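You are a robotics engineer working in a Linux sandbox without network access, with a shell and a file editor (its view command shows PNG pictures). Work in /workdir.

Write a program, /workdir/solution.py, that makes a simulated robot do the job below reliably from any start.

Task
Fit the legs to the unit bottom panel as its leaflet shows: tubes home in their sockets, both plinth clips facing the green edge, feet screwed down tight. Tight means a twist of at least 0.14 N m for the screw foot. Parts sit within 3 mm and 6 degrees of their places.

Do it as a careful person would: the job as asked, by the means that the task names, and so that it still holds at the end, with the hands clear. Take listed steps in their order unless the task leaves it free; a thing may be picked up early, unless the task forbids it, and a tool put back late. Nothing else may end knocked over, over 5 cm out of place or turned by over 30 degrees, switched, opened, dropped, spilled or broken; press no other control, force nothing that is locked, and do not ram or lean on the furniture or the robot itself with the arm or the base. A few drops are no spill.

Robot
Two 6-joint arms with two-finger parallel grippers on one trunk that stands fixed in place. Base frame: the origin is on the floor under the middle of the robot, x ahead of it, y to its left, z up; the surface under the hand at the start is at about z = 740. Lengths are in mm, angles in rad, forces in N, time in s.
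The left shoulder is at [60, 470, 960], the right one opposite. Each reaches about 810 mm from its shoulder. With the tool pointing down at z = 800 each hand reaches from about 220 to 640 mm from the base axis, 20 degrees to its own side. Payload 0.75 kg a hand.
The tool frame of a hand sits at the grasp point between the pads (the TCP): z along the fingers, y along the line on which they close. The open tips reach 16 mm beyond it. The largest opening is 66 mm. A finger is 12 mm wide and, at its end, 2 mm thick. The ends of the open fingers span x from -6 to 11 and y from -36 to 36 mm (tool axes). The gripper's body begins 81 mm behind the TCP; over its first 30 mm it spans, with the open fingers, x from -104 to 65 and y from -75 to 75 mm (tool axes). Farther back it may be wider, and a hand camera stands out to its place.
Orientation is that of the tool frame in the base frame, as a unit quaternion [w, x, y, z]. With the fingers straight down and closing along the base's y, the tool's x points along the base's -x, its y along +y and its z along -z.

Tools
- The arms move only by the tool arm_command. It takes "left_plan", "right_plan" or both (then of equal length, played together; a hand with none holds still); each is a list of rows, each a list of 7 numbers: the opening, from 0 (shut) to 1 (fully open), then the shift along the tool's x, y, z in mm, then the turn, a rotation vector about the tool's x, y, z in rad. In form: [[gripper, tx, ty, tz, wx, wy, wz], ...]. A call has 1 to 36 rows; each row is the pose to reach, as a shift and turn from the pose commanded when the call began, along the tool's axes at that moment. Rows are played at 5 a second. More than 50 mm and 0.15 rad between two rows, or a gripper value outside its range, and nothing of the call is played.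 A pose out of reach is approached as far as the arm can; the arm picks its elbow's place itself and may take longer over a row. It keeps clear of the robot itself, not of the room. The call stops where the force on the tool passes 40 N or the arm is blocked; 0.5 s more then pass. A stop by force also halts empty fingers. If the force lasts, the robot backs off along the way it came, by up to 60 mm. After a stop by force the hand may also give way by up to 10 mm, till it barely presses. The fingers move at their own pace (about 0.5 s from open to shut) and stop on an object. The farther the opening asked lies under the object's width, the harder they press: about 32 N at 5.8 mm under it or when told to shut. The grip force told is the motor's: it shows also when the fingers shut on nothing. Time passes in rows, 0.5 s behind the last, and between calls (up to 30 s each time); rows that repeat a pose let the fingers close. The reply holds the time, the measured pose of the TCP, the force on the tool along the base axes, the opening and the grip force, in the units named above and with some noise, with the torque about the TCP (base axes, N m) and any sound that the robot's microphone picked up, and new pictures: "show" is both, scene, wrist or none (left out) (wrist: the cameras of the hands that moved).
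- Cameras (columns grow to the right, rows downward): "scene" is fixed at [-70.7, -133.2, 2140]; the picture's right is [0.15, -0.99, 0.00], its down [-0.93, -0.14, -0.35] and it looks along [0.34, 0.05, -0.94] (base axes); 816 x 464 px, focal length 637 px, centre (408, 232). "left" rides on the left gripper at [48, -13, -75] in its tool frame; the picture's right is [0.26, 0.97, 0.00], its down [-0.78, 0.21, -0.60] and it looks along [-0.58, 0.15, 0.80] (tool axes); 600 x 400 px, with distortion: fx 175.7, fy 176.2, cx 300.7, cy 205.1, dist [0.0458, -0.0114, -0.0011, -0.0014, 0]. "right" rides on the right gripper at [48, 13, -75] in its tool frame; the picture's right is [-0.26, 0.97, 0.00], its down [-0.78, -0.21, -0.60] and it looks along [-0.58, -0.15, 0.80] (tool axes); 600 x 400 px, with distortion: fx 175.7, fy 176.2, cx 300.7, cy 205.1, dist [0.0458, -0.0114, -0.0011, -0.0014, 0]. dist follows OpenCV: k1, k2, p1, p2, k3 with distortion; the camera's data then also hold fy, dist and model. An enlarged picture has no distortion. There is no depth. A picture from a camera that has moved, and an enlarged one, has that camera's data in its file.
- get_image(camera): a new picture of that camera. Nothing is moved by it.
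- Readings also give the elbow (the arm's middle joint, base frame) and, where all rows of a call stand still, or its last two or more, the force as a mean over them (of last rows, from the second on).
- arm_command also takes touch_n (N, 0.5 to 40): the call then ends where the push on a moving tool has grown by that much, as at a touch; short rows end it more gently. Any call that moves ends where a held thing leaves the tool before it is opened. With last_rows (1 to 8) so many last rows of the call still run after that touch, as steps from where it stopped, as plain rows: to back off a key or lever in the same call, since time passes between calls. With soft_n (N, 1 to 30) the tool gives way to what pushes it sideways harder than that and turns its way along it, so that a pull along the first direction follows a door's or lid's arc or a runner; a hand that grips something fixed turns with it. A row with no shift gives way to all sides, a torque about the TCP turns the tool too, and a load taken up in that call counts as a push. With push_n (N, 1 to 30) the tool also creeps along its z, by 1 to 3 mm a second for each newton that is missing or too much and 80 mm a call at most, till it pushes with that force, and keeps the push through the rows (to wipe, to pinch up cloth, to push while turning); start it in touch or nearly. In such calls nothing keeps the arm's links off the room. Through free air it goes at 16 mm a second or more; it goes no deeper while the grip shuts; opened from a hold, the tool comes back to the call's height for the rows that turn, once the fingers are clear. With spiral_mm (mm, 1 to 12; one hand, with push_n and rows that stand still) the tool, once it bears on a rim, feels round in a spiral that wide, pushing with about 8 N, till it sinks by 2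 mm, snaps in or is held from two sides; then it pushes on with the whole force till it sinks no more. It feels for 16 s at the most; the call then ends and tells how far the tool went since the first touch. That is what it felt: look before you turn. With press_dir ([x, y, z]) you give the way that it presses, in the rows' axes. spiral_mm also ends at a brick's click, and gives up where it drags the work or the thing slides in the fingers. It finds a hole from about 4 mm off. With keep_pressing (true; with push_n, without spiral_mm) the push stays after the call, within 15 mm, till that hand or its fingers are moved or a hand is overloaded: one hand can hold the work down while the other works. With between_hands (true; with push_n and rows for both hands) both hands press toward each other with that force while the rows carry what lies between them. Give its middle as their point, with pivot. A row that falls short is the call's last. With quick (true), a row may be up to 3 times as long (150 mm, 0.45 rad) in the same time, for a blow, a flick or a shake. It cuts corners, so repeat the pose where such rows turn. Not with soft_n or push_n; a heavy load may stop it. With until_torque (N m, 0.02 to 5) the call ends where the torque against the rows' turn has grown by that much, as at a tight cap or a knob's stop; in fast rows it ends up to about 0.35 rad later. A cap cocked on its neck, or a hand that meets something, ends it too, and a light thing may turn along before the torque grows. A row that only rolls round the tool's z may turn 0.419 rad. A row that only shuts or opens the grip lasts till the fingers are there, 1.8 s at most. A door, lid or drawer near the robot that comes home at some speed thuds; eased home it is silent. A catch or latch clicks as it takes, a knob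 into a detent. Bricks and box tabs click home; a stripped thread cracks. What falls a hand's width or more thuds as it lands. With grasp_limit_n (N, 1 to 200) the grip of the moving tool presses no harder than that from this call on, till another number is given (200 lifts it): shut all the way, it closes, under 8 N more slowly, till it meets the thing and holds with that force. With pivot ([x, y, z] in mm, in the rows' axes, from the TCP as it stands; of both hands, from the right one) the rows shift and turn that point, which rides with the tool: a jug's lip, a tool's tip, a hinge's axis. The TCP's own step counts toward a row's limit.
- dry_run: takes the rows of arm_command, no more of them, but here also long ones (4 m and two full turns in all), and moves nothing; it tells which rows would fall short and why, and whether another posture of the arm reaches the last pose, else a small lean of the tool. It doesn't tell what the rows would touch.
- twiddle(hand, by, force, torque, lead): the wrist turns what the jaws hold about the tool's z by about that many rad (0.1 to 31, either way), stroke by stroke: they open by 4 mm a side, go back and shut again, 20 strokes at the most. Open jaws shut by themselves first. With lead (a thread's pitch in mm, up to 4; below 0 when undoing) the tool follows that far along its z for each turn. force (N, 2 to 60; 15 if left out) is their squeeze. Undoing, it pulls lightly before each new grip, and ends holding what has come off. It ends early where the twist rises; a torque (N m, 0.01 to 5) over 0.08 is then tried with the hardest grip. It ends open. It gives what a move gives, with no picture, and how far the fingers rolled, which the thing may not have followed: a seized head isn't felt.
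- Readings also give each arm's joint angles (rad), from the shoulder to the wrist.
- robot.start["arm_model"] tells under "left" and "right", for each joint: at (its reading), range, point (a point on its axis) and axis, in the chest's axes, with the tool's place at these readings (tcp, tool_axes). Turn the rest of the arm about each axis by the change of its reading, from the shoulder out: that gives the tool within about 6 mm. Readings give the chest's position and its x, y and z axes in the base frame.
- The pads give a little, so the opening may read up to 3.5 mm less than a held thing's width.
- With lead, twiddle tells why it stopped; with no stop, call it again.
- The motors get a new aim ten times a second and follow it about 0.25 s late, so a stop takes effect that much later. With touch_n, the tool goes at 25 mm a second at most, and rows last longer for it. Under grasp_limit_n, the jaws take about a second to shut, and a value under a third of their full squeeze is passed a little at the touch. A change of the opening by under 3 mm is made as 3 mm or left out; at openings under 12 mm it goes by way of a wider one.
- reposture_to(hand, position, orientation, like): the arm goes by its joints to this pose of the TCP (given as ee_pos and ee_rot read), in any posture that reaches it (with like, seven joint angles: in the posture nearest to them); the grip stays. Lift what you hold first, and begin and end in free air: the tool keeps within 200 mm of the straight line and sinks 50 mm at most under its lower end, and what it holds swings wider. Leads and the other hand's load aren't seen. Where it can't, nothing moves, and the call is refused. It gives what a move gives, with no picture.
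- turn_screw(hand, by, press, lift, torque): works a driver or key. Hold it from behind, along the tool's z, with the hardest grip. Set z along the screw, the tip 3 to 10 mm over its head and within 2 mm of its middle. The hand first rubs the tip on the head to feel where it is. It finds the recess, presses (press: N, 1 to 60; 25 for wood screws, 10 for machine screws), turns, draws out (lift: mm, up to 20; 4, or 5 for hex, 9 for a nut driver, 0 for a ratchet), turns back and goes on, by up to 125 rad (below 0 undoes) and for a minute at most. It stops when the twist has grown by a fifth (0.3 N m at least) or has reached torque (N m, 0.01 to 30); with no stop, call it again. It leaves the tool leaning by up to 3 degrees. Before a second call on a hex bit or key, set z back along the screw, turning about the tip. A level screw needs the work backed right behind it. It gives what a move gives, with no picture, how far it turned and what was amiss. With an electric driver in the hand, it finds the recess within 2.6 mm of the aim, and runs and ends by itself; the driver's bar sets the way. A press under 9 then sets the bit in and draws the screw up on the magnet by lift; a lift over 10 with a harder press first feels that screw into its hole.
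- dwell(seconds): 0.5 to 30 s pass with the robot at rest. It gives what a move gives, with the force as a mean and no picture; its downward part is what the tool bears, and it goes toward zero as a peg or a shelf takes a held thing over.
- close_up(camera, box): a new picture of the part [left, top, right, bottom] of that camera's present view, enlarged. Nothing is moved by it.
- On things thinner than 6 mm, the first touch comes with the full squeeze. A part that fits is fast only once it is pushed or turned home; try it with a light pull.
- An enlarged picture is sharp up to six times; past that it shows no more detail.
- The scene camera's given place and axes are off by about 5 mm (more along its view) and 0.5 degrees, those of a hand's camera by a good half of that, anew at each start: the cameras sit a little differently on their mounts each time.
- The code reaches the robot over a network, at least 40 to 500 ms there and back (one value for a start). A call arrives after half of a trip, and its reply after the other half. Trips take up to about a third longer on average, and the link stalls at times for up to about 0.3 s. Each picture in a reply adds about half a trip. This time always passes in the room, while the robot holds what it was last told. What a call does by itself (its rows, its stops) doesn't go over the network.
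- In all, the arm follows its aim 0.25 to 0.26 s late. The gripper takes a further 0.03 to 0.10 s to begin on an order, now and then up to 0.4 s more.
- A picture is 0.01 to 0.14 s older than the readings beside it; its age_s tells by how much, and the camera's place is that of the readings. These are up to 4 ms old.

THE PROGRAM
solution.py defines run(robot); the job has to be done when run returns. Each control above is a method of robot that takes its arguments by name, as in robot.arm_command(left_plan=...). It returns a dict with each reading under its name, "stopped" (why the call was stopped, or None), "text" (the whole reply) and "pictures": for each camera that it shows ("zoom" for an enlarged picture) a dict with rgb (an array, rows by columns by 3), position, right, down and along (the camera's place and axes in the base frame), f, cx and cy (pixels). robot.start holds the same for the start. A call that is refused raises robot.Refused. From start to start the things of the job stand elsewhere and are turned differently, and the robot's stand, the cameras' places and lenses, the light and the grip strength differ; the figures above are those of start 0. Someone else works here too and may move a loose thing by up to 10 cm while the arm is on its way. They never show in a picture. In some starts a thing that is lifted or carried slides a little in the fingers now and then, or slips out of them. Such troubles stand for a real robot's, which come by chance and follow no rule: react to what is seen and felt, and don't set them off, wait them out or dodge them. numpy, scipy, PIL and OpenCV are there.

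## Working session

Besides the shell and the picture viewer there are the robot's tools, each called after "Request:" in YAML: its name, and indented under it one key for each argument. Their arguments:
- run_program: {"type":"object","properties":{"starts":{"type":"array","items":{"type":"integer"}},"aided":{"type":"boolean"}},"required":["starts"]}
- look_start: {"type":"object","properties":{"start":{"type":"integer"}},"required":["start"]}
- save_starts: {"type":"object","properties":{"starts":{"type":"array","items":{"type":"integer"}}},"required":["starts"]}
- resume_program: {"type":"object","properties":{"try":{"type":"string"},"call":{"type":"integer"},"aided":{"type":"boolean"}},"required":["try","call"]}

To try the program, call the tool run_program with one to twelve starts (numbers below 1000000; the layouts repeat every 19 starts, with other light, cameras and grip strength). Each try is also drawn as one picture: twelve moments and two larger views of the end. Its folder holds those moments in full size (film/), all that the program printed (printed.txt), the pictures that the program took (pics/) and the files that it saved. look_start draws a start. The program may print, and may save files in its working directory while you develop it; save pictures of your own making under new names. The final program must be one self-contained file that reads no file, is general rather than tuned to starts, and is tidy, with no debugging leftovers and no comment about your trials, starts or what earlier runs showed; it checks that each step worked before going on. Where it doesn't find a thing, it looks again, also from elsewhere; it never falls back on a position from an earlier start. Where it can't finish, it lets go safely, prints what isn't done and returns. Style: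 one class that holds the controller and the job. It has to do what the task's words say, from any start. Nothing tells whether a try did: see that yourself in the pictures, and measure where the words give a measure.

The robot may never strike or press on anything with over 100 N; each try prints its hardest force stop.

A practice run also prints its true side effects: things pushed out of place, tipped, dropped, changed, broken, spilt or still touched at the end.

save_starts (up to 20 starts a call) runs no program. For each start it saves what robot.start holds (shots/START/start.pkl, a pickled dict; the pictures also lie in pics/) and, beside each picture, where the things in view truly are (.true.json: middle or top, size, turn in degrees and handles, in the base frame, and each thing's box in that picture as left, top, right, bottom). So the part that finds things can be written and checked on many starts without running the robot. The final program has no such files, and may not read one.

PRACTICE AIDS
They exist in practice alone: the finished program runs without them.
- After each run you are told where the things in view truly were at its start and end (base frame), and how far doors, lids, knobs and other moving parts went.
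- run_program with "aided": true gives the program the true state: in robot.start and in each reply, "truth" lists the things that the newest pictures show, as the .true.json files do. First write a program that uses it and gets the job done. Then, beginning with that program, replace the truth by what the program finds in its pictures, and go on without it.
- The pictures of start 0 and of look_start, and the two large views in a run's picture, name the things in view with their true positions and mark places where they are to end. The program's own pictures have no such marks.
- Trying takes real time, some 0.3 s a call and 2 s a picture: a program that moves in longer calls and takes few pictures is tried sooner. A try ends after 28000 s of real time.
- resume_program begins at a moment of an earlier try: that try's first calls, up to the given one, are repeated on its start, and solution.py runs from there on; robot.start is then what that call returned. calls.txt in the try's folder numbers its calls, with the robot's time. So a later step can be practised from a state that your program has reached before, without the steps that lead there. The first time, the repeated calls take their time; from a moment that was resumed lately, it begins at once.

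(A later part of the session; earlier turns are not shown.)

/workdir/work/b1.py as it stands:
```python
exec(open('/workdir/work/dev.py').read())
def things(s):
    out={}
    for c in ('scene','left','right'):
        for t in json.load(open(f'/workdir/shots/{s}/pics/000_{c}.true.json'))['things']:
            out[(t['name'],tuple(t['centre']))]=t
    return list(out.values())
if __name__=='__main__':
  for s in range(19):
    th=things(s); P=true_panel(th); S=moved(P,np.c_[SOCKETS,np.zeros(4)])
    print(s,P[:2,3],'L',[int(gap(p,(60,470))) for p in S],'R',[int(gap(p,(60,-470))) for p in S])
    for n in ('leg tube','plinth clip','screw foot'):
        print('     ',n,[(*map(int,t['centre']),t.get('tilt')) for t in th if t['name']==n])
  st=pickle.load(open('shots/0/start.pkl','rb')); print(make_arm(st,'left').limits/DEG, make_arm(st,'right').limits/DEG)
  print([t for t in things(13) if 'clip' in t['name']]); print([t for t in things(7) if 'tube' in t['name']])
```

```bash
cd /workdir && cat src/60*.py src/65*.py src/70*.py src/75*.py src/80*.py
```

```text
    # ------------------------------------------------------------ planning

    def where(self, part):
        """A part's pose. That of a part on a socket is kept relative to the panel."""
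        return part.T if part.socket is None else self.panel @ part.T

    def obstacles(self, without=None):
        blocks = bulk(SURROUNDINGS) + bulk(PANEL, self.panel)
        if self.board is not None:
            blocks += bulk(BOARD, self.board) + bulk(LEAFLET, self.leaflet)
        return blocks + [b for part in self.parts if part is not without for b in bulk(part.kind.hull, self.where(part))]

    def hold_costs(self, kind, places, blocks, rise=30.0):
        """Costs by place, arm, grasp and spin about the part's axis."""
        poses = np.array(places)[:, None, None] @ kind.spins @ kind.grasps[:, None]
        return np.stack([pose_costs(arm, poses, kind.openings[:, None], blocks, rise) for arm in self.arms], 1)

    def socket_costs(self, kind, socket):
        """Costs by arm and grasp of fitting a part. A hexagon may need any of 60 degrees of spin."""
        seat = self.panel @ shift(*SOCKETS[socket], kind.seat)
        costs = self.hold_costs(kind, [seat], self.obstacles(), kind.stroke + 20)[0]
        if kind is TUBES:
            costs = np.max([np.roll(costs, k, 2) for k in range(5)], 0)
            costs += [[np.exp(3 - h.lean / (7 * DEG)) if h.lean > 0 and h.T[2, 3] > 60 else np.inf] for h in kind.holds]
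        return costs.min(2)

    def spare_places(self, kind, rests):
        """Free places on the panel and the board where a part can be put down in between."""
        spots = [self.panel @ shift(x, y) for x in (-90, -45, 0, 45, 90) for y in (-35, 0, 35)]
        spots += [self.board @ shift(x, k * y) for x in (-110, -40, 30, 100) for y in (210, 290, 370) for k in (-1, 1)]
        blocks, places = self.obstacles(), []
        for spot in spots:
            higher = [b for b in blocks if b.T[2, 3] + b.half[2] > spot[2, 3] + 3]
            for rest in (rest.T for rest in rests):
                round_about = len(kind.spins) > 1 and abs(rest[2, 2]) > 0.99
                turned = np.array([spot @ upright([0, 0, 0], k * 20 * DEG) @ rest for k in range(1 if round_about else 18)])
                places += list(turned[room_left([patch_of(kind.corners, 12.0)], turned, higher).min(1) > 0])
        return places

    def urgencies(self, loose, at_hand):
        """A part on its way goes first; then a fallen one, while the panel has room, or one that hems it in."""
        places = [self.where(part) for part in loose]
        urgency = np.array([2 if part.moves else int(T[2, 2] < 0.9) for part, T in zip(loose, places)]) * at_hand
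        for k in np.flatnonzero(~at_hand):
            urgency[[gap(places[k][:3, 3], T[:3, 3]) < 130 for T in places] & at_hand & (urgency == 0)] = 1
        return urgency

    def plan_move(self, kind, socket):
        """The first move on the cheapest way of any loose part to a socket. Where no hand can do it in one
        go, the part is put down and taken anew; a free tube serves as a stand for a foot."""
        loose = [part for part in self.parts if part.kind is kind and not part.done]
        taking = np.array([self.hold_costs(kind, [self.where(part)], self.obstacles(part))[0].min(2) for part in loose])
        fitting = self.socket_costs(kind, socket)
        stands = [k for k in range(4) if kind is FEET and k != socket and not self.part_on(k, FEET)]
        stops = [Record(socket=k, T=None, costs=self.socket_costs(kind, k)) for k in stands]
        urgency = self.urgencies(loose, taking.min((1, 2)) < MOVE_COST)
        for rests in ([], kind.rests[:1], kind.rests[1:2]):
            places = self.spare_places(kind, rests)
            if places:
                costs = self.hold_costs(kind, places, self.obstacles()).min(3) + (3 if kind is FEET else 0)
                stops += [Record(socket=None, T=T, costs=c) for T, c in zip(places, costs)]
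            options = np.array([fitting] + [stop.costs for stop in stops])
            onward = np.r_[0, np.full(len(stops), np.inf)]
            for _ in range(3):
                best = (options + onward[:, None, None]).min(0)
                onward[1:] = (options[1:] + best).min((1, 2)) + MOVE_COST
            total = taking[:, None] + options + onward[:, None, None]
            if total[urgency == urgency.max()].min() < (1.2 if not rests else 4) * MOVE_COST:
                break
        if not np.isfinite(total.min()):
            return None
        which = (total.min((1, 2, 3)) - 10 * MOVE_COST * urgency).argmin()
        stop, arm, grasp = np.unravel_index(total[which].argmin(), total.shape[1:])
        return Record(part=loose[which], arm=self.arms[arm], hold=kind.holds[grasp], cost=total[which].min(),
                      socket=stops[stop - 1].socket if stop else socket, T=stops[stop - 1].T if stop else None)

    def part_on(self, socket, kind):
        return next((part for part in self.parts if part.socket == socket and part.kind is kind), None)

    # ------------------------------------------------------------ finding the parts

    def part_shapes(self, without=None):
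        """The shapes and poses of the parts, held ones too, apart from one."""
        return ([(part.kind.outline, self.where(part)) for part in self.parts if part is not without]
                + [(arm.held.part.kind.outline, self.tool(arm) @ self.in_hand(arm)) for arm in self.arms
                   if arm.held and arm.held.part is not without])

    def scenery(self, without=None):
        return [(BOARD, self.board), (PANEL, self.panel), (SURROUNDINGS[:1], np.eye(4))] + self.part_shapes(without)

    def floor_heights(self, spots, with_racks):
        """The height of what a part would stand on at each spot. An upright one goes into a rack's holes."""
        heights = np.full(len(spots), TABLE_Z)
        for block in bulk(BOARD[:3 if with_racks else 1], self.board) + bulk(PANEL[:1], self.panel):
            over = distances(block, np.c_[spots[:, :2], np.full(len(spots), block.T[2, 3])]) < 12
            heights[over] = np.maximum(heights[over], block.T[2, 3] + block.half[2])
        return heights

    def likely_spots(self, views, images, kind, area):
        """Spots in an area (a frame and its half sizes), best first, where something unknown stands out."""
        spots = area[0] @ grid_about(np.eye(4), (*area[1], 0), (8, 8, 1))
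        spots[:, 2, 3] = self.floor_heights(spots[:, :3, 3], False)
        total, weight = 0.0, 0.5
        for view, image in zip(views, images):
            values, seen = values_at(view, image.spots, image.free, spots, np.outer(kind.probes, UP))
            seen = seen * nearness(view, spots[:, None, :3, 3])
            total, weight = total + np.sqrt(values) * seen, weight + seen
        score, chosen = (total / weight).max(1), []
        for k in np.argsort(-score)[:np.count_nonzero(score > 0.15)]:
            if all(gap(spots[k, :3, 3], at) > 36 for at in chosen):
                chosen.append(spots[k, :3, 3])
        return chosen

    def taken(self, points):
        """Which of these points lie in or at a known part."""
        blocks = [b for part in self.parts for b in bulk(part.kind.hull, self.where(part))] + bulk(PANEL[1:], self.panel)
        return np.min([distances(b, points) for b in blocks], 0) < 12

    def identify(self, views, images, kind, at, rest):
        """The best match near a spot of a part that rests in a given way."""
        def merit(k):
            probes = values_at(views[k], images[k].free, images[k].free, shift(*at)[None], kind.corners)[1]
            return probes.mean() * nearness(views[k], at)
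        chosen = [k for k in sorted(range(len(views)), key=merit)[::-1][:4] if merit(k) > 0.15]
        if not chosen:
            return Record(score=0.0)
        views, images = [views[k] for k in chosen], [images[k] for k in chosen]
        spots = grid_about(shift(*at), (32, 32, 0), (4, 4, 1))[:, :3, 3]
        spots[:, 2] = self.floor_heights(spots, rest.T[2, 2] < 0.99)
        scores, poses = sweep(views, images, kind.outline, spots, [upright([0, 0, 0], a) @ rest.T for a in rest.yaws])
        scores[self.taken(poses[:, :3, :3] @ kind.middle + poses[:, :3, 3])] = 0
        return Record(score=scores.max() - rest.rarity, T=poses[scores.argmax()], views=views)

    def find_parts(self, views, kind, area):
        """Looks in an area for the parts of a kind that are missing: upright ones first, and sure matches first."""
        def add(matches, least):
            for match in sorted(matches, key=lambda m: -m.score):
                if match.score > least and self.missing(kind) and not self.taken(moved(match.T, kind.middle)):
                    T = fit(match.views, kind.outline, match.T, level_doubt(kind, match.T, 4.0, 0.15), self.scenery(), (4, 2)).T
                    self.parts.append(Record(kind=kind, T=T, socket=None, done=False, moves=0))
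                    self.trace(kind, match, T, True)
        known = [(PANEL[1:], self.panel), (LEAFLET, self.leaflet)] + self.part_shapes()
        images, matches = [search_images(view, known, kind.cue) for view in views], []
        spots = self.likely_spots(views, images, kind, area)[:20]
        for rest in kind.rests:
            if self.missing(kind):
                matches += [self.identify(views, images, kind, at, rest) for at in spots if not self.taken(at + 15 * UP)]
                add(matches, SURE_MATCH)
        add(matches, FAIR_MATCH)
        for m in matches: self.trace(kind, m, None, False)

    def missing(self, kind):
        return kind.count - sum(part.kind is kind for part in self.parts + [a.held.part for a in self.arms if a.held])

    def refit(self, part, views, mm=4.0, yaw=0.1):
        """Measures a known part anew, and tells what share of its edges was found."""
        kind, T = part.kind, self.where(part)
        found = locate(views, kind.outline, T, level_doubt(kind, T, mm, yaw), self.scenery(part))
        if found.share > PRESENT:
            part.T = found.T if part.socket is None else inverse(self.panel) @ found.T
        return found.share

    def in_plain_sight(self, view, part):
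        points, eye = moved(self.where(part), part.kind.corners), view.T[:3, 3]
        distance = np.linalg.norm(points - eye, axis=1)
        clear = cast(self.part_shapes(part) + [(PANEL[1:], self.panel)] + view.screens, eye, unit(points - eye))[0] > distance
        return distance.mean() < 340 and (clear & in_picture(view, project(view, points), 10)).mean() > 0.8

    def review(self, view, but=None):
        """Measures the loose parts that are in plain sight, and forgets those that are not there."""
        loose = [part for part in self.parts if part.socket is None and part is not but]
        gone = [part for part in loose if self.in_plain_sight(view, part) and self.refit(part, [view]) < ABSENT]
        for part in gone:
            self.forget(part)

    def forget(self, part):
        self.last_seen = self.where(part)[:3, 3]
        self.parts = [other for other in self.parts if other is not part]

    def look_about(self, arm, outlooks):
        """Views from poses given by their place beside the panel's middle, their heading and their lean."""
        self.make_way_for(arm)
        views = []
        for x, y, z, heading, lean in outlooks:
            T = pose(attitude(arm.side * heading * DEG, lean * DEG), self.panel[:3, 3] + [x, arm.side * y, z])
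            self.travel(arm, self.raised(arm, T, 0))
            views.append(self.picture(arm))
            views[-1].sighted = self.sight_panel(views[-1:])
        return views

    def survey(self):
        """Finds the panel, the board, the leaflet and the parts, and with that learns both arms' errors."""
        views = [self.view_of(self.robot.start["pictures"][arm.name], arm) for arm in self.arms]
        views.append(self.view_of(self.robot.start["pictures"]["scene"]))
        for arm in self.arms:
            self.take_posture(arm, self.home(arm))
        views.append(self.picture())
        self.panel = max((guess_panel(view) for view in views), key=lambda guess: guess[1])[0]
        views = self.look_about(self.arms[1], OUTLOOKS) + self.look_about(self.arms[0], OUTLOOKS)
        if sum(view.sighted for view in views) < 5:
            raise Trouble("the panel was not found")
        views = [self.placed(view) for view in views]
        if sum(green_edge_lead(view, self.panel) for view in views) < 0:
            signs = np.ones(len(self.state))
            signs[self.PANEL] = -1, -1, 1
            self.panel, self.doubt = self.panel @ upright([0, 0, 0], np.pi), self.doubt * np.outer(signs, signs)
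        self.board = find_board(views, self.panel[:3, 3])
        self.leaflet = find_leaflet(views, self.board)
        for kind in KINDS:
            self.find_parts(views, kind, (self.board @ shift(70), (240, 480)))

    def search(self):
        """Looks for the missing parts, first on the side where one was last seen."""
        views = []
        for arm in sorted(self.arms, key=lambda arm: gap(arm.shoulder, self.last_seen)):
            for outlooks in (OUTLOOKS, MORE_OUTLOOKS):
                if any(self.missing(kind) for kind in KINDS):
                    for view in self.look_about(arm, outlooks):
                        self.review(view)
                        views.append(view)
                    for kind in KINDS:
                        if self.missing(kind):
                            self.find_parts([self.placed(view) for view in views], kind, (shift(470), (290, 620)))

    # ------------------------------------------------------------ taking and placing

    def see(self, arm, points):
        """A picture from a hand's camera with a close-up of some points, with the panel sighted if it shows."""
        views = [self.picture(arm)]
        views += filter(None, [self.close_up(views[0], points)])
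        views[0].sighted = self.sight_panel(views)
        return views

    def surround(self, part, T):
        return moved(T, part.kind.middle + 1.25 * (part.kind.corners - part.kind.middle))

    def inspect(self, arm, part, grasp):
        """Looks at a part from behind a grasp, and measures it and its neighbours."""
        T = grasp @ shift(z=-LOOK_DISTANCE)
        self.travel(arm, self.raised(arm, T, max(0.0, SAFE_HEIGHT - T[2, 3])))
        views = self.see(arm, self.surround(part, self.where(part)))
        if self.refit(part, views) < PRESENT:
            self.forget(part)
            raise Trouble(f"a {part.kind.name} is not where it was")
        self.review(views[0], part)
        return views

    def best_spin(self, arm, poses, opening, blocks, rise):
        costs = pose_costs(arm, poses, opening, blocks, rise)
        if not np.isfinite(costs.min()):
            raise Trouble("no room for the hand")
        return (costs + [0.3 * apart(self.tool(arm), T)[1] for T in poses]).argmin()

    def grasp_of(self, arm, part, hold):
        poses = self.where(part) @ part.kind.spins @ hold.T
        return poses[self.best_spin(arm, poses, hold.width + LEAST_PLAY, self.obstacles(part), 30)]

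    def widest_opening(self, T, hold, without=None):
        """The opening that leaves the fingers the most room on both their sides."""
        openings = np.arange(FULL_OPENING, hold.width + LEAST_PLAY - 3, -3)
        room = room_left(HAND[:2], np.array([T] * len(openings)), self.obstacles(without), openings)
        return openings[(np.minimum(room, (openings[:, None] - hold.width) / 2 - 2).clip(None, 9).sum(1)).argmax()]

    def grasp(self, arm, part, hold):
        """Goes to a part, looks at it and shuts the fingers on it."""
        self.make_way_for(arm)
        self.inspect(arm, part, self.grasp_of(arm, part, hold))
        if any(self.missing(kind) for kind in KINDS):
            raise Trouble("something has been moved")
        T = self.grasp_of(arm, part, hold)
        self.set_opening(arm, self.widest_opening(T, hold, part))
        self.travel(arm, T, 0.5)
        self.settle(arm, T, 1.8, tries=2)
        self.set_opening(arm, 0)
        if not -4.5 < arm.opening - hold.width < 1.5:
            self.let_go(arm, hold)
            raise Trouble(f"the fingers missed a {part.kind.name}")
        G = inverse(self.tool(arm)) @ self.where(part)
        G[1, 3] -= (inverse(self.tool(arm)) @ T)[1, 3]
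        self.forget(part)
        arm.held = Record(part=part, hold=hold, shape=part.kind.outline, from_camera=inverse(self.mount(arm)) @ G)

    def let_go(self, arm, hold):
        self.set_opening(arm, self.widest_opening(self.tool(arm), hold))
        arm.held = None

    def measure_hold(self, arm, views):
        """Finds how the held part sits in the fingers."""
        held, kind = arm.held, arm.held.part.kind
        prior = carried_doubt(kind, inverse(self.in_hand(arm)), SLIDE)
        found = locate(views, held.shape, views[0].T @ held.from_camera, prior, self.scenery(held.part), 1.5)
        if found.share < PRESENT:
            raise Trouble(f"the {kind.name} does not show in the fingers")
        held.from_camera = inverse(views[0].T) @ found.T

    def measure_hexagon(self, arm, views):
        """Finds how the hexagon of the held tube is turned."""
        T, others = views[0].T @ arm.held.from_camera, self.scenery(arm.held.part)
        prior = np.array([1.5, 1.5, 1.5, 0.02, 0.02, 0.25])
        found = max((fit(views, TUBE, T @ upright([0, 0, 0], a * DEG), prior, others, (10, 5, 3), 1.5) for a in (0, 20, 40)),
                    key=lambda found: found.share)
        arm.held.from_camera, arm.held.shape = inverse(views[0].T) @ found.T, TUBE

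    def pick(self, move):
        arm, part = move.arm, move.part
        self.grasp(arm, part, move.hold)
        self.rise(arm, 35 + (0 if part.socket is None else part.kind.stroke))
        views = self.see(arm, self.surround(part, self.tool(arm) @ self.in_hand(arm)))
        self.measure_hold(arm, views)
        if part.kind is TUBES:
            self.measure_hexagon(arm, views)

    def seat_of(self, kind, socket):
        """Where a part comes to sit on a socket. Clips and feet go by the top of the tube there."""
        at = SOCKETS[socket] if kind is TUBES else moved(self.part_on(socket, TUBES).T, [0, 0, TUBE_LENGTH])[:2]
        return self.panel @ shift(*at, kind.seat)

    def lower(self, arm, goal, stroke):
        """Takes the held part down to its place, first just past the entry. Tells whether it got there."""
        for height, slack in ((stroke - 8, 4.5), (0, 3.0))[stroke == 0:]:
            if not self.line(arm, shift(z=height - 1) @ goal, 45, free=False):
                return False
            if (self.tool(arm) @ self.in_hand(arm))[2, 3] - (goal @ self.in_hand(arm))[2, 3] > height + slack:
                return False
        return True

    def put(self, arm, socket, place=None):
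        """Fits the held part on a socket, or stands it at a place."""
        part, hold, kind = arm.held.part, arm.held.hold, arm.held.part.kind
        stroke = 0 if socket is None else kind.stroke
        spins = kind.spins[::4] if kind is TUBES and stroke else kind.spins

        def goals():
            return (self.seat_of(kind, socket) if stroke else place) @ spins @ inverse(self.in_hand(arm))
        spin = self.best_spin(arm, goals(), hold.width + LEAST_PLAY, self.obstacles(), stroke + 15)
        self.travel(arm, self.raised(arm, goals()[spin], stroke + 20))
        for attempt in range(5):
            views = self.see(arm, self.surround(part, self.tool(arm) @ self.in_hand(arm)).tolist()
                             + self.surround(part, shift(z=stroke / 2) @ goals()[spin] @ self.in_hand(arm)).tolist())
            self.measure_hold(arm, views)
            if stroke and not views[0].sighted:
                raise Trouble("the panel is not where it was")
            if stroke and kind is not TUBES and self.refit(self.part_on(socket, TUBES), views, 1.2) < PRESENT:
                raise Trouble("the tube does not show")
            goal, end = goals()[spin], self.in_hand(arm)[:3, 3]
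            off = gap(moved(self.tool(arm), end), moved(goal, end))
            self.travel(arm, shift(z=stroke + 7) @ goal, 0.3)
            self.settle(arm, shift(z=stroke + 7) @ goal, 0.6 if stroke else 3, point=end, tries=3)
            if off > 8 and stroke:
                continue
            if self.lower(arm, goal, stroke) or not stroke:
                break
            self.doubt_panel(1.0, 0.005)
            self.line(arm, shift(z=stroke + 12) @ goal, 60)
        else:
            raise Trouble(f"the {kind.name} does not go on")
        T = goal @ self.in_hand(arm)
        self.let_go(arm, hold)
        part.T, part.socket, part.moves = inverse(self.panel) @ T if stroke else T, socket, part.moves + 1
        self.parts.append(part)
        if stroke:
            self.doubt_panel(1.0, 0.005)
        self.inspect(arm, part, goal)
        if stroke and abs(part.T[2, 3] - kind.seat) > 2.5:
            raise Trouble(f"the {kind.name} is not home")

    # ------------------------------------------------------------ screwing

    def turning_window(self, foot):
        """The arm and the grasps, clockwise round a foot, that make the quickest stroke. Where an upright hand
        does not reach, a leaning one swings round the foot."""
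        blocks, options = self.obstacles(foot), []
        for lean in range(0, 60, 5):
            grasps = np.array([hold((0, 0, 37), -heading, lean, 5, 2 * FOOT_RADIUS).T for heading in range(0, 720, 5)])
            poses = self.panel @ shift(*foot.T[:2, 3], THREAD_END) @ grasps
            for arm in self.arms:
                good = pose_costs(arm, poses, FULL_OPENING, blocks, 25) < 18
                good[1:] &= np.abs(np.diff(angles_for(arm, poses)[0], axis=0)).max(1) < 0.3
                for run in np.split(np.arange(len(good)), np.flatnonzero(~good)):
                    if len(run) > 5:
                        seconds = 3 / ((len(run) - 2) * 5 * DEG) + (3.0 + lean / 40 if lean else 1.0)
                        options.append((seconds, arm, grasps[run[1:]]))
        if not options:
            raise Trouble("no hand can turn the foot")
        return min(options, key=lambda option: option[0])[1:]

    def swing(self, arm, foot, grasp, angle, sink=0.0, **options):
        """Turns the hand clockwise about a foot's axis, from a grasp on. Tells whether nothing stopped it."""
        if grasp[2, 2] < -0.999:
            return self.play(arm, [arm.sent @ upright([0, 0, 0], angle * k / 3) for k in (1, 2, 3)], **options)
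        axis = self.panel @ shift(*foot.T[:3, 3])
        leg = [self.motor_angles(arm, axis @ upright([0, 0, -sink * share], -angle * share) @ grasp)
               for share in np.linspace(0, 1, 13)]
        return self.follow(arm, self.paced(arm, np.array(leg), 1.0), **options)

    def screw(self, arm, foot, grasps, most):
        """Turns a foot on, stroke by stroke, by that angle at most. Tells whether it came up tight, which is
        when two strokes running are stopped by the twist."""
        window, turned, stops = (len(grasps) - 1) * 5 * DEG, 0.0, 0
        self.set_opening(arm, FULL_OPENING)
        self.travel(arm, self.panel @ shift(*foot.T[:3, 3]) @ grasps[0], 0.5)
        while stops < 2 and (turned < most or stops):
            self.settle(arm, self.panel @ shift(*foot.T[:3, 3]) @ grasps[0], 1.5, 1.5, tries=2)
            self.set_opening(arm, TURNING_GRIP)
            before = bearing(self.tool(arm)[:3, 1])
            free = self.swing(arm, foot, grasps[0], window, min(window * PITCH / (2 * np.pi), foot.T[2, 3] - THREAD_END),
                              until_torque=TIGHT_TWIST)
            angle = window if free else (before - bearing(self.tool(arm)[:3, 1]) + 0.05) % (2 * np.pi) - 0.05
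            stops = 0 if free else 1 + (stops if angle < 35 * DEG else 0)
            turned += angle
            self.trace2(arm, angle, free)
            foot.T[2, 3] = max(THREAD_END, foot.T[2, 3] - angle * PITCH / (2 * np.pi))
            if stops == 2:
                self.swing(arm, foot, upright([0, 0, 0], -angle) @ grasps[0], -HEX_PLAY)
            self.set_opening(arm, FULL_OPENING)
            if stops < 2 and not self.swing(arm, foot, upright([0, 0, 0], -angle) @ grasps[0], -angle):
                raise Trouble("stopped between two strokes: " + self.reply["stopped"])
        self.doubt_panel(3.0, 0.02)
        return stops == 2

    def tighten(self, socket):
        foot, tight = self.part_on(socket, FEET), False
        arm, grasps = self.turning_window(foot)
        self.make_way_for(arm)
        for attempt in range(5):
            self.inspect(arm, foot, self.panel @ shift(*foot.T[:3, 3]) @ grasps[len(grasps) // 2 * (attempt == 0)])
            left = foot.T[2, 3] - THREAD_END
            if tight and left < 1.5:
                return
            tight = self.screw(arm, foot, grasps, (max(left, 0) / PITCH + 0.6) * 2 * np.pi)
        raise Trouble("the foot does not come up tight")

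    # ------------------------------------------------------------ the job

    def bring(self, kind, socket):
        """Gets a part of a kind onto a socket."""
        for attempt in range(10):
            part = self.part_on(socket, kind)
            if part:
                part.done = True
                return
            try:
                self.search()
                move = self.plan_move(kind, socket)
                if move is None:
                    raise Trouble(f"no {kind.name} can be brought")
                self.pick(move)
                self.put(move.arm, move.socket, move.T)
            except Trouble as trouble:
                self.recover(trouble)

    def recover(self, trouble):
        raise trouble

    def steps(self):
        """The leaflet's steps; within each, the sockets that are farthest from where the parts lie go first."""
        return [(kind, socket) for kind, arm in ((TUBES, self.arms[0]), (CLIPS, self.arms[0]), (FEET, self.arms[1]))
                for socket in sorted(range(kind.count), key=lambda k: -gap(moved(self.panel, [*SOCKETS[k], 0]), arm.shoulder))]

    def do_job(self):
        self.survey()
        for kind, socket in self.steps():
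            self.bring(kind, socket)
            if kind is FEET:
                self.tighten(socket)
```

```bash
cd /workdir && cat work/devtail.py work/dev.py work/ed.py work/lg.sh work/v2.py work/c1.py work/g5.py
```

```text
import pickle, time, traceback, os, io
np.set_printoptions(precision=1,suppress=True,linewidth=200)
_LOG=open('log.txt','w')
_D=[0]
def log(*a):
    print(' '*_D[0]+' '.join(str(x) for x in a),file=_LOG); _LOG.flush()
class _P(pickle.Pickler):
    def persistent_id(s,o):
        for n,k in (('TUBES',TUBES),('CLIPS',CLIPS),('FEET',FEET)):
            if o is k: return n
class _U(pickle.Unpickler):
    def persistent_load(s,n): return globals()[n]
def _dumps(o):
    b=io.BytesIO(); _P(b).dump(o); return b.getvalue()
def _state(J): return {k:v for k,v in J.__dict__.items() if k!='robot' and k!='reply' and not callable(v)}
class Rec:
    def __init__(s, robot):
        s.r = robot; s.start = robot.start; s.Refused = robot.Refused; s.log = [('start', {}, robot.start, None, 0)]; s.job=None; s.truth=robot.start.get('truth'); s.n=0; s.t=0; s.np=0
    def __getattr__(s, n):
        f = getattr(s.r, n)
        def g(**k):
            snap=s.job and n in ('get_image','close_up') and _dumps(_state(s.job))
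            s.n+=1
            r = f(**k); s.log.append((n, k, r, snap, s.n)); s.t=r.get('time_s',s.t); s.np+=bool(snap)
            if r.get('truth') and n!='close_up': s.truth=r['truth']
            if r.get('stopped'): log('#%d STOPPED'%s.n,r['stopped'][:230])
            for key in r:
                if 'sound' in key or 'heard' in key: log('#%d'%s.n,key,r[key])
            return r
        return g
    def save(s):
        pickle.dump(s.log, open('log.pkl', 'wb'))
    def mark(s,name=None,**extra):
        open('mark_%s.pkl'%(name or s.n),'wb').write(_dumps((s.n,_state(s.job),extra))); log('MARK',s.n,'t=%d'%s.t)
    def restore(s,path):
        s.n,d,extra=_U(open(path,'rb')).load(); J=LegFitter.__new__(LegFitter); J.__dict__.update(d); J.robot=s; J.reply=s.start; s.job=J; return J,extra
def true_panel(things):
    t=[t for t in things if t['name']=='unit bottom panel'][0]
    return upright([*t['centre'][:2],PANEL_Z],(t['yaw']+90)*DEG)
_NAMES=dict(tube='leg tube',clip='plinth clip',foot='screw foot')
def _truth(J,kind,T):
    """believed minus true middle (panel-relative), and the truth"""
    th=J.robot.truth
    if not th: return ''
    try: J._tp=true_panel(th)[:3,3]
    except IndexError: pass
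    c=moved(T,kind.middle)-(J.panel[:3,3]-getattr(J,'_tp',J.panel[:3,3]))
    ts=[t for t in th if t['name']==_NAMES[kind.name]]
    if not ts: return 'no truth'
    t=min(ts,key=lambda t:np.linalg.norm(t['centre']-c)); s='err%s tilt %d/%s'%(c-t['centre'],np.arccos(min(1,T[2,2]))/DEG,t['tilt'])
    if T[2,2]>.9 and kind is not FEET: s+=' yawerr %.1f'%(wrap(bearing(T[:3,0])/DEG-t['yaw']-90,60 if kind is TUBES else 360))
    return s
def _wrap(name,before=None,after=None,indent=False):
    f=getattr(LegFitter,name,None)
    if f is None: return
    def g(J,*a,**k):
        c=before(J,*a,**k) if before else None
        _D[0]+=indent
        try: r=f(J,*a,**k)
        finally: _D[0]-=indent
        if after: after(J,r,c,*a,**k)
        return r
    setattr(LegFitter,name,g)
_last=[None]
_locate=locate
def locate(*a,**k):
    r=_locate(*a,**k); _last[0]=r; r.d=twist_of(inverse(a[2])@r.T)*[1,1,1,57,57,57]; return r
def _f(): r=_last[0]; return '%.2f/%d %s'%(r.share,r.seen,r.d)
def _miss(J,arm,T,pt=(0,0,0)): return np.r_[moved(J.tool(arm),pt)-moved(T,pt),apart(J.tool(arm),T)[1]/DEG]
LegFitter.trace=lambda J,kind,m,T,added: added and log('found',kind.name,'%.2f'%m.score,moved(T,kind.middle),'up %.1f'%T[2,2])
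LegFitter.trace2=lambda J,a,angle,free: log('#%d stroke %d'%(J.robot.n,angle/DEG),free,'F',a.force,'M',a.torque*100,'t',J.robot.t)
_wrap('turning_window',None,lambda J,r,c,f:log('window',r[0].name,'lean %d'%(np.arccos(-r[1][0][2,2]-1e-12)/DEG),5*len(r[1])))
_wrap('bring',lambda J,kind,s:log('BRING',kind.name,s),indent=True)
_wrap('plan_move',lambda J,*a:J.robot.mark(),lambda J,m,c,*a:log('plan',m and (m.arm.name,'lean %d w %d'%(m.hold.lean/DEG,m.hold.width),'cost %.1f'%m.cost,moved(J.where(m.part),m.part.kind.middle),'->',m.socket,None if m.T is None else moved(m.T,m.part.kind.middle))))
_wrap('tighten',lambda J,*a:(J.robot.mark(),log('TIGHTEN',*a)),indent=True)
_wrap('search',lambda J:any(J.missing(k) for k in KINDS) and log('SEARCH',[J.missing(k) for k in KINDS]),indent=True)
_wrap('recover',lambda J,t:log('TROUBLE #%d'%J.robot.n,str(t)[:150]),indent=True)
_wrap('put',lambda J,*a:log('put #%d'%J.robot.n),indent=True)
_wrap('sight_panel',None,lambda J,r,c,v:log('#%d panel'%J.robot.n,r,_f()))
_wrap('refit',None,lambda J,r,c,p,v,*a:log('refit' if len(v)>1 else ' other',p.kind.name,_f(),_truth(J,p.kind,J.where(p))))
_wrap('measure_hold',None,lambda J,r,c,a,v:log('hold',_f(),'y %.1f'%(J.in_hand(a)@a.held.part.kind.middle.tolist().__add__([1]))[1],_truth(J,a.held.part.kind,J.tool(a)@J.in_hand(a))))
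_wrap('measure_hexagon',None,lambda J,r,c,a,v:log('hex',_truth(J,TUBES,J.tool(a)@J.in_hand(a))))
_wrap('settle',lambda J,a,T,*x,**k:(J.robot.n,_miss(J,a,T,k.get('point',(0,0,0)))),lambda J,r,c,a,T,*x,**k:log('settle',c[1],'->',J.robot.n-c[0],_miss(J,a,T,k.get('point',(0,0,0)))))
_wrap('lower',None,lambda J,r,c,a,T,s:log('#%d lower'%J.robot.n,r,_miss(J,a,T,J.in_hand(a)[:3,3]),'F',a.force))
_wrap('set_opening',lambda J,a,o:J.robot.n,lambda J,r,c,a,o:J.robot.n>c and log('opening',o,a.opening,J.reply[a.name+'_finger_force']))
def run(robot):
    rb=Rec(robot); t0=time.process_time()
    try: experiment(rb)
    except Exception: log(traceback.format_exc()); print(traceback.format_exc()[-200:])
    finally:
        rb.save(); log('END calls',rb.n,'pics',rb.np,'t',rb.t,'cpu %d'%(time.process_time()-t0))
        if rb.job: rb.mark('end')
def experiment(rb):
    J=LegFitter(rb); rb.job=J; J.do_job()
import glob, pickle, json, time, sys, os
import numpy as np
np.set_printoptions(precision=2,suppress=True,linewidth=200)
_src=''.join(open(_f).read() for _f in sorted(glob.glob('/workdir/src/[0-8]*.py')))
open('/tmp/all_src.py','w').write(_src)
exec(compile(_src,'/tmp/all_src.py','exec'))
def load_pic(path):
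    p=json.load(open(path[:-4]+'.json')); p['rgb']=cv2.imread(path)[:,:,::-1].copy(); return p
def draw(view,things,scale=1,others=(),im=None,col=(0,255,0),spacing=2.0):
    if im is None: im=cv2.resize((view.rgb[:,:,::-1]**0.7*255).astype(np.uint8),None,fx=scale,fy=scale,interpolation=cv2.INTER_CUBIC)
    for shape,T in things:
        e=visible_edges(view,shape,T,others,spacing)
        for u,v in project(view,moved(T,e.points)): cv2.circle(im,(int(((u+.5)*scale-.5)*16),int(((v+.5)*scale-.5)*16)),10,col,-1,cv2.LINE_AA,4)
    return im
def tile(ims,cols,out):
    h=max(i.shape[0] for i in ims); w=max(i.shape[1] for i in ims); rows=(len(ims)+cols-1)//cols
    M=np.zeros((rows*h,cols*w,3),np.uint8)
    for k,i in enumerate(ims):
        y,x=divmod(k,cols); M[y*h:y*h+i.shape[0],x*w:x*w+i.shape[1]]=i
    cv2.imwrite(out,M)
def read_pose(r,h):
    w,x,y,z=r[h+'_ee_rot']; return pose(Rotation.from_quat([x,y,z,w]).as_matrix(),r[h+'_ee_pos'])
def true_panel(things):
    t=[t for t in things if t['name']=='unit bottom panel'][0]
    return upright([*t['centre'][:2],PANEL_Z],(t['yaw']+90)*DEG)
def load_mark(path):
    n,d,extra=pickle.load(open(path,'rb')); J=LegFitter.__new__(LegFitter); J.__dict__.update(d); return J,extra
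def load_log(run): return pickle.load(open(run+'/log.pkl','rb'))
def load_survey(run,mark='mark_end.pkl'):
    J,_=load_mark(run+'/'+mark); lg=load_log(run); views=[]; truth={}
    for i,(n,k,r,snap) in enumerate(lg):
        for t in r.get('truth') or []:
            if not any(t['name']==o['name'] and gap(t['centre'],o['centre'])<5 for o in truth.values()): truth[len(truth)]=t
        if n=='get_image':
            c=k['camera']; a=None if c=='scene' else J.arms[c=='right']
            if a: a.opening=snap['opening'][c=='right']
            views.append(J.view_of(r['pictures'][c],a))
    truth=list(truth.values()); D=J.panel@inverse(true_panel(truth)); D=shift(*(J.panel[:3,3]-true_panel(truth)[:3,3]))
    return J,views,truth,D
def ortho(view,T,x0,x1,y0,y1,res=1.0):
    X,Y=np.meshgrid(np.arange(x1,x0,-res),np.arange(y1,y0,-res),indexing='ij')
    return (sample(view.rgb,project(view,moved(T,np.stack([X,Y,0*X],-1))))[:,:,::-1]**0.8*255).astype(np.uint8).copy()
def grid(im,x0,x1,y0,y1,res,st=20):
    for x in range(int(np.ceil(x0/st))*st,x1,st):
        r=int((x1-x)/res); cv2.line(im,(0,r),(im.shape[1],r),(255,255,0) if x%100 else (0,0,255),1) if x%100==0 else cv2.line(im,(0,r),(12,r),(255,255,0),1); cv2.putText(im,str(x),(12,r+3),0,0.35,(255,255,0))
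    for y in range(int(np.ceil(y0/st))*st,y1,st):
        c=int((y1-y)/res); cv2.line(im,(c,0),(c,im.shape[0] if y%100==0 else 12),(0,0,255),1); cv2.putText(im,str(y),(c-10,22),0,0.33,(255,255,0))
    return im
import io
class _U(pickle.Unpickler):
    def persistent_load(s,n): return globals()[n]
_logs={}
def getlog(run):
    if run not in _logs: _logs.clear(); _logs[run]={e[4]:e for e in load_log('/workdir/runs/'+run)}
    return _logs[run]
def replay(run,n):
    """state and views of the look whose last picture is call n"""
    lg=getlog(run)
    while not lg[n][3]: n-=1
    es=[lg[n-1],lg[n]] if lg[n][0]=='close_up' else [lg[n]]
    J=LegFitter.__new__(LegFitter); J.__dict__.update(_U(io.BytesIO(es[0][3])).load())
    for p in J.parts+[a.held.part for a in J.arms if a.held]: pass
    c=es[0][1]['camera']; arm=None if c=='scene' else J.arms[c=='right']
    views=[J.view_of(list(e[2]['pictures'].values())[0],arm) for e in es]
    J.truth=es[0][2].get('truth'); return J,arm,views
def getmark(run,n):
    k,d,extra=_U(open('/workdir/runs/%s/mark_%s.pkl'%(run,n),'rb')).load(); J=LegFitter.__new__(LegFitter); J.__dict__.update(d); return J
def bright(view,g=0.6,scale=1):
    return cv2.resize((view.rgb[:,:,::-1]**g*255).astype(np.uint8),None,fx=scale,fy=scale,interpolation=cv2.INTER_CUBIC)
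def edit(p,pairs):
    p='/workdir/'+p; s=open(p).read()
    for a,b in pairs:
        assert s.count(a)==1,(p,a,s.count(a))
        s=s.replace(a,b)
    open(p,'w').write(s)
def swap(p,a,b,new):
    """replace from marker a up to marker b (None: the end)"""
    p='/workdir/'+p; s=open(p).read(); i=s.index(a); j=len(s) if b is None else s.index(b,i+1)
    open(p,'w').write(s[:i]+new+s[j:])
#!/bin/bash
# lg.sh run [pattern to drop]
cut -c1-140 /workdir/runs/$1/log.txt | grep -v "^ *File\|^ *self\.\|~~\|^ *try:\|J=Leg\|^found\| other \|panel True\|opening\|MARK" | sed 's/array(//g; s/  */ /g'
exec(open('/workdir/work/dev.py').read())
ims=[]
for a in sys.argv[1:]:
    run,n=a.split(':'); J,arm,views=replay(run,int(n)); J.sight_panel(views); z=views[-1]; print(z.size,z.f)
    im=bright(z,0.5)
    if arm.held:
        try: J.measure_hold(arm,views)
        except Trouble as t: print(t)
        p=arm.held.part; draw(z,[(p.kind.shape,J.tool(arm)@J.in_hand(arm))],im=im,others=J.scenery(p),spacing=2.5)
    draw(z,[(PANEL,J.panel)],im=im,others=J.part_shapes(),col=(0,0,255),spacing=3)
    for p in J.parts:
        if J.in_plain_sight(views[0],p) and in_picture(z,project(z,moved(J.where(p),p.kind.middle))):
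            J.refit(p,views); draw(z,[(p.kind.shape,J.where(p))],im=im,others=J.scenery(p),col=(255,255,0),spacing=2.5)
    ims.append(im)
tile(ims,3,'work/a.png')
exec(open('/workdir/work/b1.py').read().split("if __name__")[0])
def world(s):
    st=pickle.load(open(f'/workdir/shots/{s}/start.pkl','rb'))
    J=LegFitter(Record(start=st)); th=pickle.load(open('/workdir/work/truths.pkl','rb'))[s]
    J.panel=true_panel(th); J.parts=[]
    for t in th:
        c=np.array(t['centre']); y=(t.get('yaw',0)+90)*DEG
        if 'board' in t['name']: J.board=upright([*c[:2],BOARD_Z],y)
        if 'leaflet' in t['name']: J.leaflet=upright([*c[:2],TABLE_Z],y)@shift(-96.5)@pose(rot([0,28.7*DEG,0]))
        if t['name']=='leg tube':
            T=upright(c-[0,0,48],y) if t['tilt']<45 else upright([*c[:2],740])@TUBES.rests[1].T
            J.parts.append(Record(kind=TUBES,T=T,socket=None,done=False,moves=0))
        if t['name']=='plinth clip':
            T=upright(c-[0,0,16],y)@shift(8) if t['tilt']<45 else upright([*c[:2],740],4*DEG)@CLIPS.rests[1].T
            J.parts.append(Record(kind=CLIPS,T=T,socket=None,done=False,moves=0))
        if t['name']=='screw foot': J.parts.append(Record(kind=FEET,T=upright(c-[0,0,22]),socket=None,done=False,moves=0))
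    if not hasattr(J,'leaflet'): J.leaflet=J.board@shift(190,0,-9)@pose(rot([0,28.7*DEG,0]))
    return J
if __name__=='__main__':
  for s in map(int,sys.argv[1:]):
    J=world(s); out=[]; t0=time.time()
    for kind,socks,a in ((TUBES,range(4),0),(CLIPS,range(2),0),(FEET,range(4),1)):
        for k in sorted(socks,key=lambda k:-gap(moved(J.panel,[*SOCKETS[k],0]),J.arms[a].shoulder)):
            txt=kind.name[0]+str(k)+':'
            for n in range(6):
                m=J.plan_move(kind,k)
                if m is None: txt+='FAIL'; break
                l=m.hold.lean/DEG
                txt+='%s%d'%(m.arm.name[0].upper(),round(l))+('p' if m.hold.width<5 else '')+('[%d]'%m.cost if n==0 else '')
                m.part.moves+=1; m.part.socket=m.socket; m.part.T=m.T if m.socket is None else shift(*SOCKETS[m.socket],kind.seat)
                if m.socket==k:
                    m.part.done=True
                    if kind is FEET: m.part.T=shift(z=-12)@m.part.T
                    break
                txt+='>n%d>'%m.socket if m.socket is not None else '>(%d,%d%s)>'%(*moved(inverse(J.panel),moved(m.T,kind.middle))[:2].round(),'' if m.T[2,2]>.9 else ' ly')
            out.append(txt)
    print(s,'%.0fs'%(time.time()-t0),' '.join(out),flush=True)
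exec(open('/workdir/work/dev.py').read())
import re
def cases(runs):
    out=[]
    for run in runs:
        lines=open('/workdir/runs/%s/log.txt'%run).read().split('\n')
        for i,l in enumerate(lines):
            m=re.match(r' *put #(\d+)',l); m2=m and re.match(r' *#(\d+) panel',lines[i+1])
            if m2:
                a=replay(run,int(m.group(1))); b=replay(run,int(m2.group(1)))
                if a[1].held is None: continue
                for J,arm,v in (a,b): J.sight_panel(v)
                out.append((run,int(m.group(1)),a,b,a[1].held.from_camera.copy()))
    return out
def bench(C,verbose=False):
    rows=[]
    for run,n,(J,arm,v),(J2,arm2,v2),G0 in C:
        h=arm.held; k=h.part.kind; h.from_camera=G0.copy(); h.shape=k.outline; sh=[]
        try:
            J.measure_hold(arm,v)
            if k is TUBES: J.measure_hexagon(arm,v)
            h2=arm2.held; h2.from_camera=h.from_camera.copy(); h2.shape=h.shape; J2.measure_hold(arm2,v2)
        except Trouble as t: print(run,n,t); continue
        d=twist_of(inverse(h.from_camera)@h2.from_camera)*[1,1,1,57,57,57]
        s=[fit(w,h.shape,w[0].T@x.from_camera,[1e-3]*3+[1e-5]*3,K.scenery(x.part),(3,),1.5).share for w,x,K in ((v,h,J),(v2,h,J2),(v2,h2,J2))]
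        ye=0
        if k is TUBES and h.hold.lean>.1:
            T=J.tool(arm)@J.in_hand(arm); t=min([t for t in J.truth if t['name']=='leg tube'],key=lambda t:gap(t['centre'],T[:3,3])); ye=wrap(bearing(T[:3,0])/DEG-t['yaw']-90,60)
        rows.append([np.hypot(*d[:2]),abs(d[2]),np.hypot(*d[3:5]),abs(ye),*s])
        if verbose: print(run[4:],n,k.name,'lean %d'%(h.hold.lean/DEG),d.round(1),'hex %.1f'%ye,np.round(s,2))
    r=np.array(rows); print('mean',r.mean(0),'median',np.median(r,0)[:4])
if __name__=='__main__':
    C=cases(sys.argv[1:]); bench(C,True)
    for ANY_STEP,MIN_TRUST,SAT in ((0,0,.5),(.55,0,.5),(.8,.4,.5),(.8,.6,1.0),(1,.6,.3)): print(ANY_STEP,MIN_TRUST,SAT,end=' '); bench(C)
```

View /workdir/start0/pics/000_scene.png

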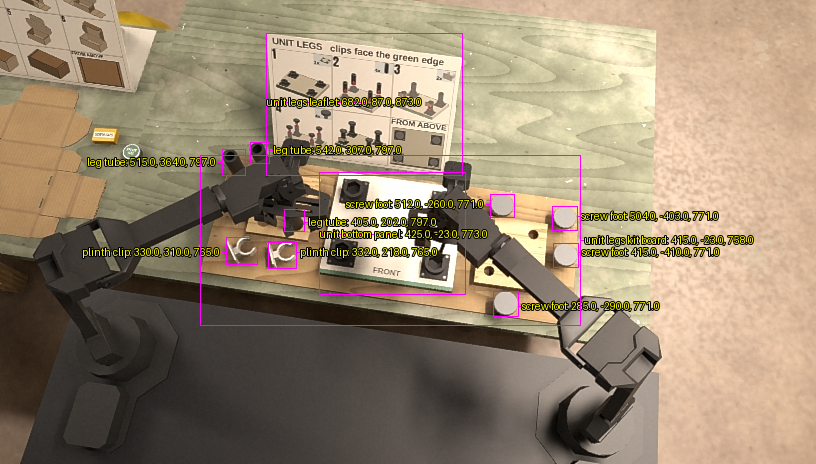

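```bash
cd /workdir && ls runs runs/015* | head -60; work/lg.sh 015*14* 2>/dev/null | head -5; ls runs/015*/ | head; python3 work/c1.py 0 1 7 13 14 4
```

```text
runs:
002_start1
003_start0
003_start2
004_start0
004_start2
004_start6
005_start2
006_start0
007_start14
008_start14
009_start14
010_start14
011_start14
012_start14
013_start14
014_start19
014_start20
014_start21
014_start22
014_start23
014_start24
014_start25
014_start26
014_start27
014_start28
014_start29
014_start30
015_start0
015_start10
015_start14
015_start3

runs/015_start0:
calls.txt
film
film.png
log.pkl
log.txt
mark_122.pkl
mark_140.pkl
mark_20.pkl
mark_37.pkl
mark_56.pkl
mark_93.pkl
mark_end.pkl
pics
printed.txt
solution.py

runs/015_start10:
calls.txt
film
film.png
log.pkl
log.txt
mark_20.pkl
mark_end.pkl
pics
printed.txt
#14 panel False 0.39/217 [-4.7 -7.6 -6.5 -2.3 -0.1 3.2]
BRING tube 1
 plan ('left', 'lean 29 w 34', 'cost 5.7', [513.7, 375.8, 794.3]), '->', 1, None)
 refit tube 0.87/313 [-1.4 -0.7 -0.4 -1. 0.6 -0. ] err[-0.4 -2. -3.1] tilt 1/0 yawerr -12.0
 settle [ 0.5 0.5 -0. 0.2] -> 0 [ 0.5 0.5 -0. 0.2]
runs/015_start0/:
calls.txt
film
film.png
log.pkl
log.txt
mark_122.pkl
mark_140.pkl
mark_20.pkl
mark_37.pkl
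0 3s t3:L0[19]>(-90,35)>R20 t1:L40[8] t2:L20[4] t0:L20[4] c1:L10p[24]>(-90,0)>R0 c0:L0[7] f2:R40[10] f0:R30[4] f3:R10[2] f1:R-10[1]
1 4s t3:L90[36]>(-90,0 ly)>L50 t1:L20[4] t2:L20[4] t0:L20[5] c1:L0[7] c0:L0[9] f2:L10[2] f0:R20[18]>n1>L0 f3:R30[6] f1:R20[3]
7 6s t3:L105[40]>(-90,0 ly)>R40 t1:L120[41]>(-90,0 ly)>R50 t2:L20[4] t0:L20[4] c1:L10p[28]>(-90,0)>R10 c0:L0[7] f2:R10[21]>n1>L30 f0:R40[10] f3:R30[6] f1:R10[2]
13 3s t3:L30[5] t1:L20[4] t2:L20[4] t0:L20[5] c1:L50[46]>(-45,0)>L10 c0:L0[10] f2:L20[7] f0:R50[14] f3:R30[4] f1:R-10[2]
14 1s t1:L30[5] t3:L20[4] t0:L20[4] t2:L20[4] c1:L20[15] c0:L0[9] f3:R0[16]>n0>L10 f2:R30[5] f1:R30[5] f0:R0[1]
4 3s t0:L40[10] t2:L20[4] t1:L20[4] t3:L20[4] c0:L0p[25]>(0,0)>R10 c1:L0[9] f1:R50[12] f3:R30[6] f0:R10[3] f2:R0[2]
```

```bash
cd /workdir && grep -h "opening" runs/015_start0/log.txt runs/015_start14/log.txt | tail -30; grep -h "STOPPED" runs/01*/log.txt | cut -c1-250 | sort | uniq | head; tail -n 22 runs/015_start0/log.txt | cut -c1-150
```

```text
 opening 0 33.2 32.0
  opening 66.0 66.0 0.1
 opening 0 32.1 31.1
  opening 66.0 66.0 0.0
 opening 0 32.8 31.6
  opening 66.0 65.8 0.0
 opening 0 33.0 31.6
  opening 66.0 66.0 0.0
 opening 0 33.0 32.0
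  opening 66.0 66.0 0.0
 opening 0 2.7 32.2
  opening 66.0 66.0 0.1
 opening 0 32.5 32.7
  opening 66.0 65.5 0.1
 opening 0 32.7 32.6
  opening 66.0 65.5 0.2
 opening 0 32.9 33.6
  opening 66.0 65.8 0.1
 opening 0 32.5 32.6
  opening 66.0 66.0 0.1
 opening 0 41.5 33.1
  opening 66.0 66.0 0.1
 opening 0 40.9 33.6
   #119 STOPPED the arm has no room for the strokes
   #125 STOPPED the arm has no room for the strokes
   #127 STOPPED the force on the tool changed by as much as was asked; the commanded pose is now the measured one
   #129 STOPPED the jaws are shut, and hold nothing
   #131 STOPPED the jaws are shut, and hold nothing
   #133 STOPPED the jaws are shut, and hold nothing
   #152 STOPPED stopped in row 4 (right hand): the torque grew by the amount asked; the commanded pose is now the measured one
   #62 STOPPED stopped in row 5 (left hand): the force on the tool passed its limit at 44 N (the readings are from after the stop); the commanded pose is now the measured one
   #63 STOPPED stopped in row 1 (left hand): the force on the tool passed its limit at 43 N (the readings are from after the stop); the commanded pose is now the measured one
    self.recover(trouble)
    ~~~~~~~~~~~~^^^^^^^^^
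  File "solution.py", line 1619, in g
    try: r=f(J,*a,**k)
           ~^^^^^^^^^^
  File "solution.py", line 1546, in recover
    raise trouble
  File "solution.py", line 1541, in bring
    self.put(move.arm, move.socket, move.T)
    ~~~~~~~~^^^^^^^^^^^^^^^^^^^^^^^^^^^^^^^
  File "solution.py", line 1619, in g
    try: r=f(J,*a,**k)
           ~^^^^^^^^^^
  File "solution.py", line 1456, in put
    self.inspect(arm, part, goal)
    ~~~~~~~~~~~~^^^^^^^^^^^^^^^^^
  File "solution.py", line 1337, in inspect
    raise Trouble(f"a {part.kind.name} is not where it was")
<run_path>.Trouble: a clip is not where it was

END calls 157 pics 63 t 203.2 cpu 30
MARK 157 t=203
```

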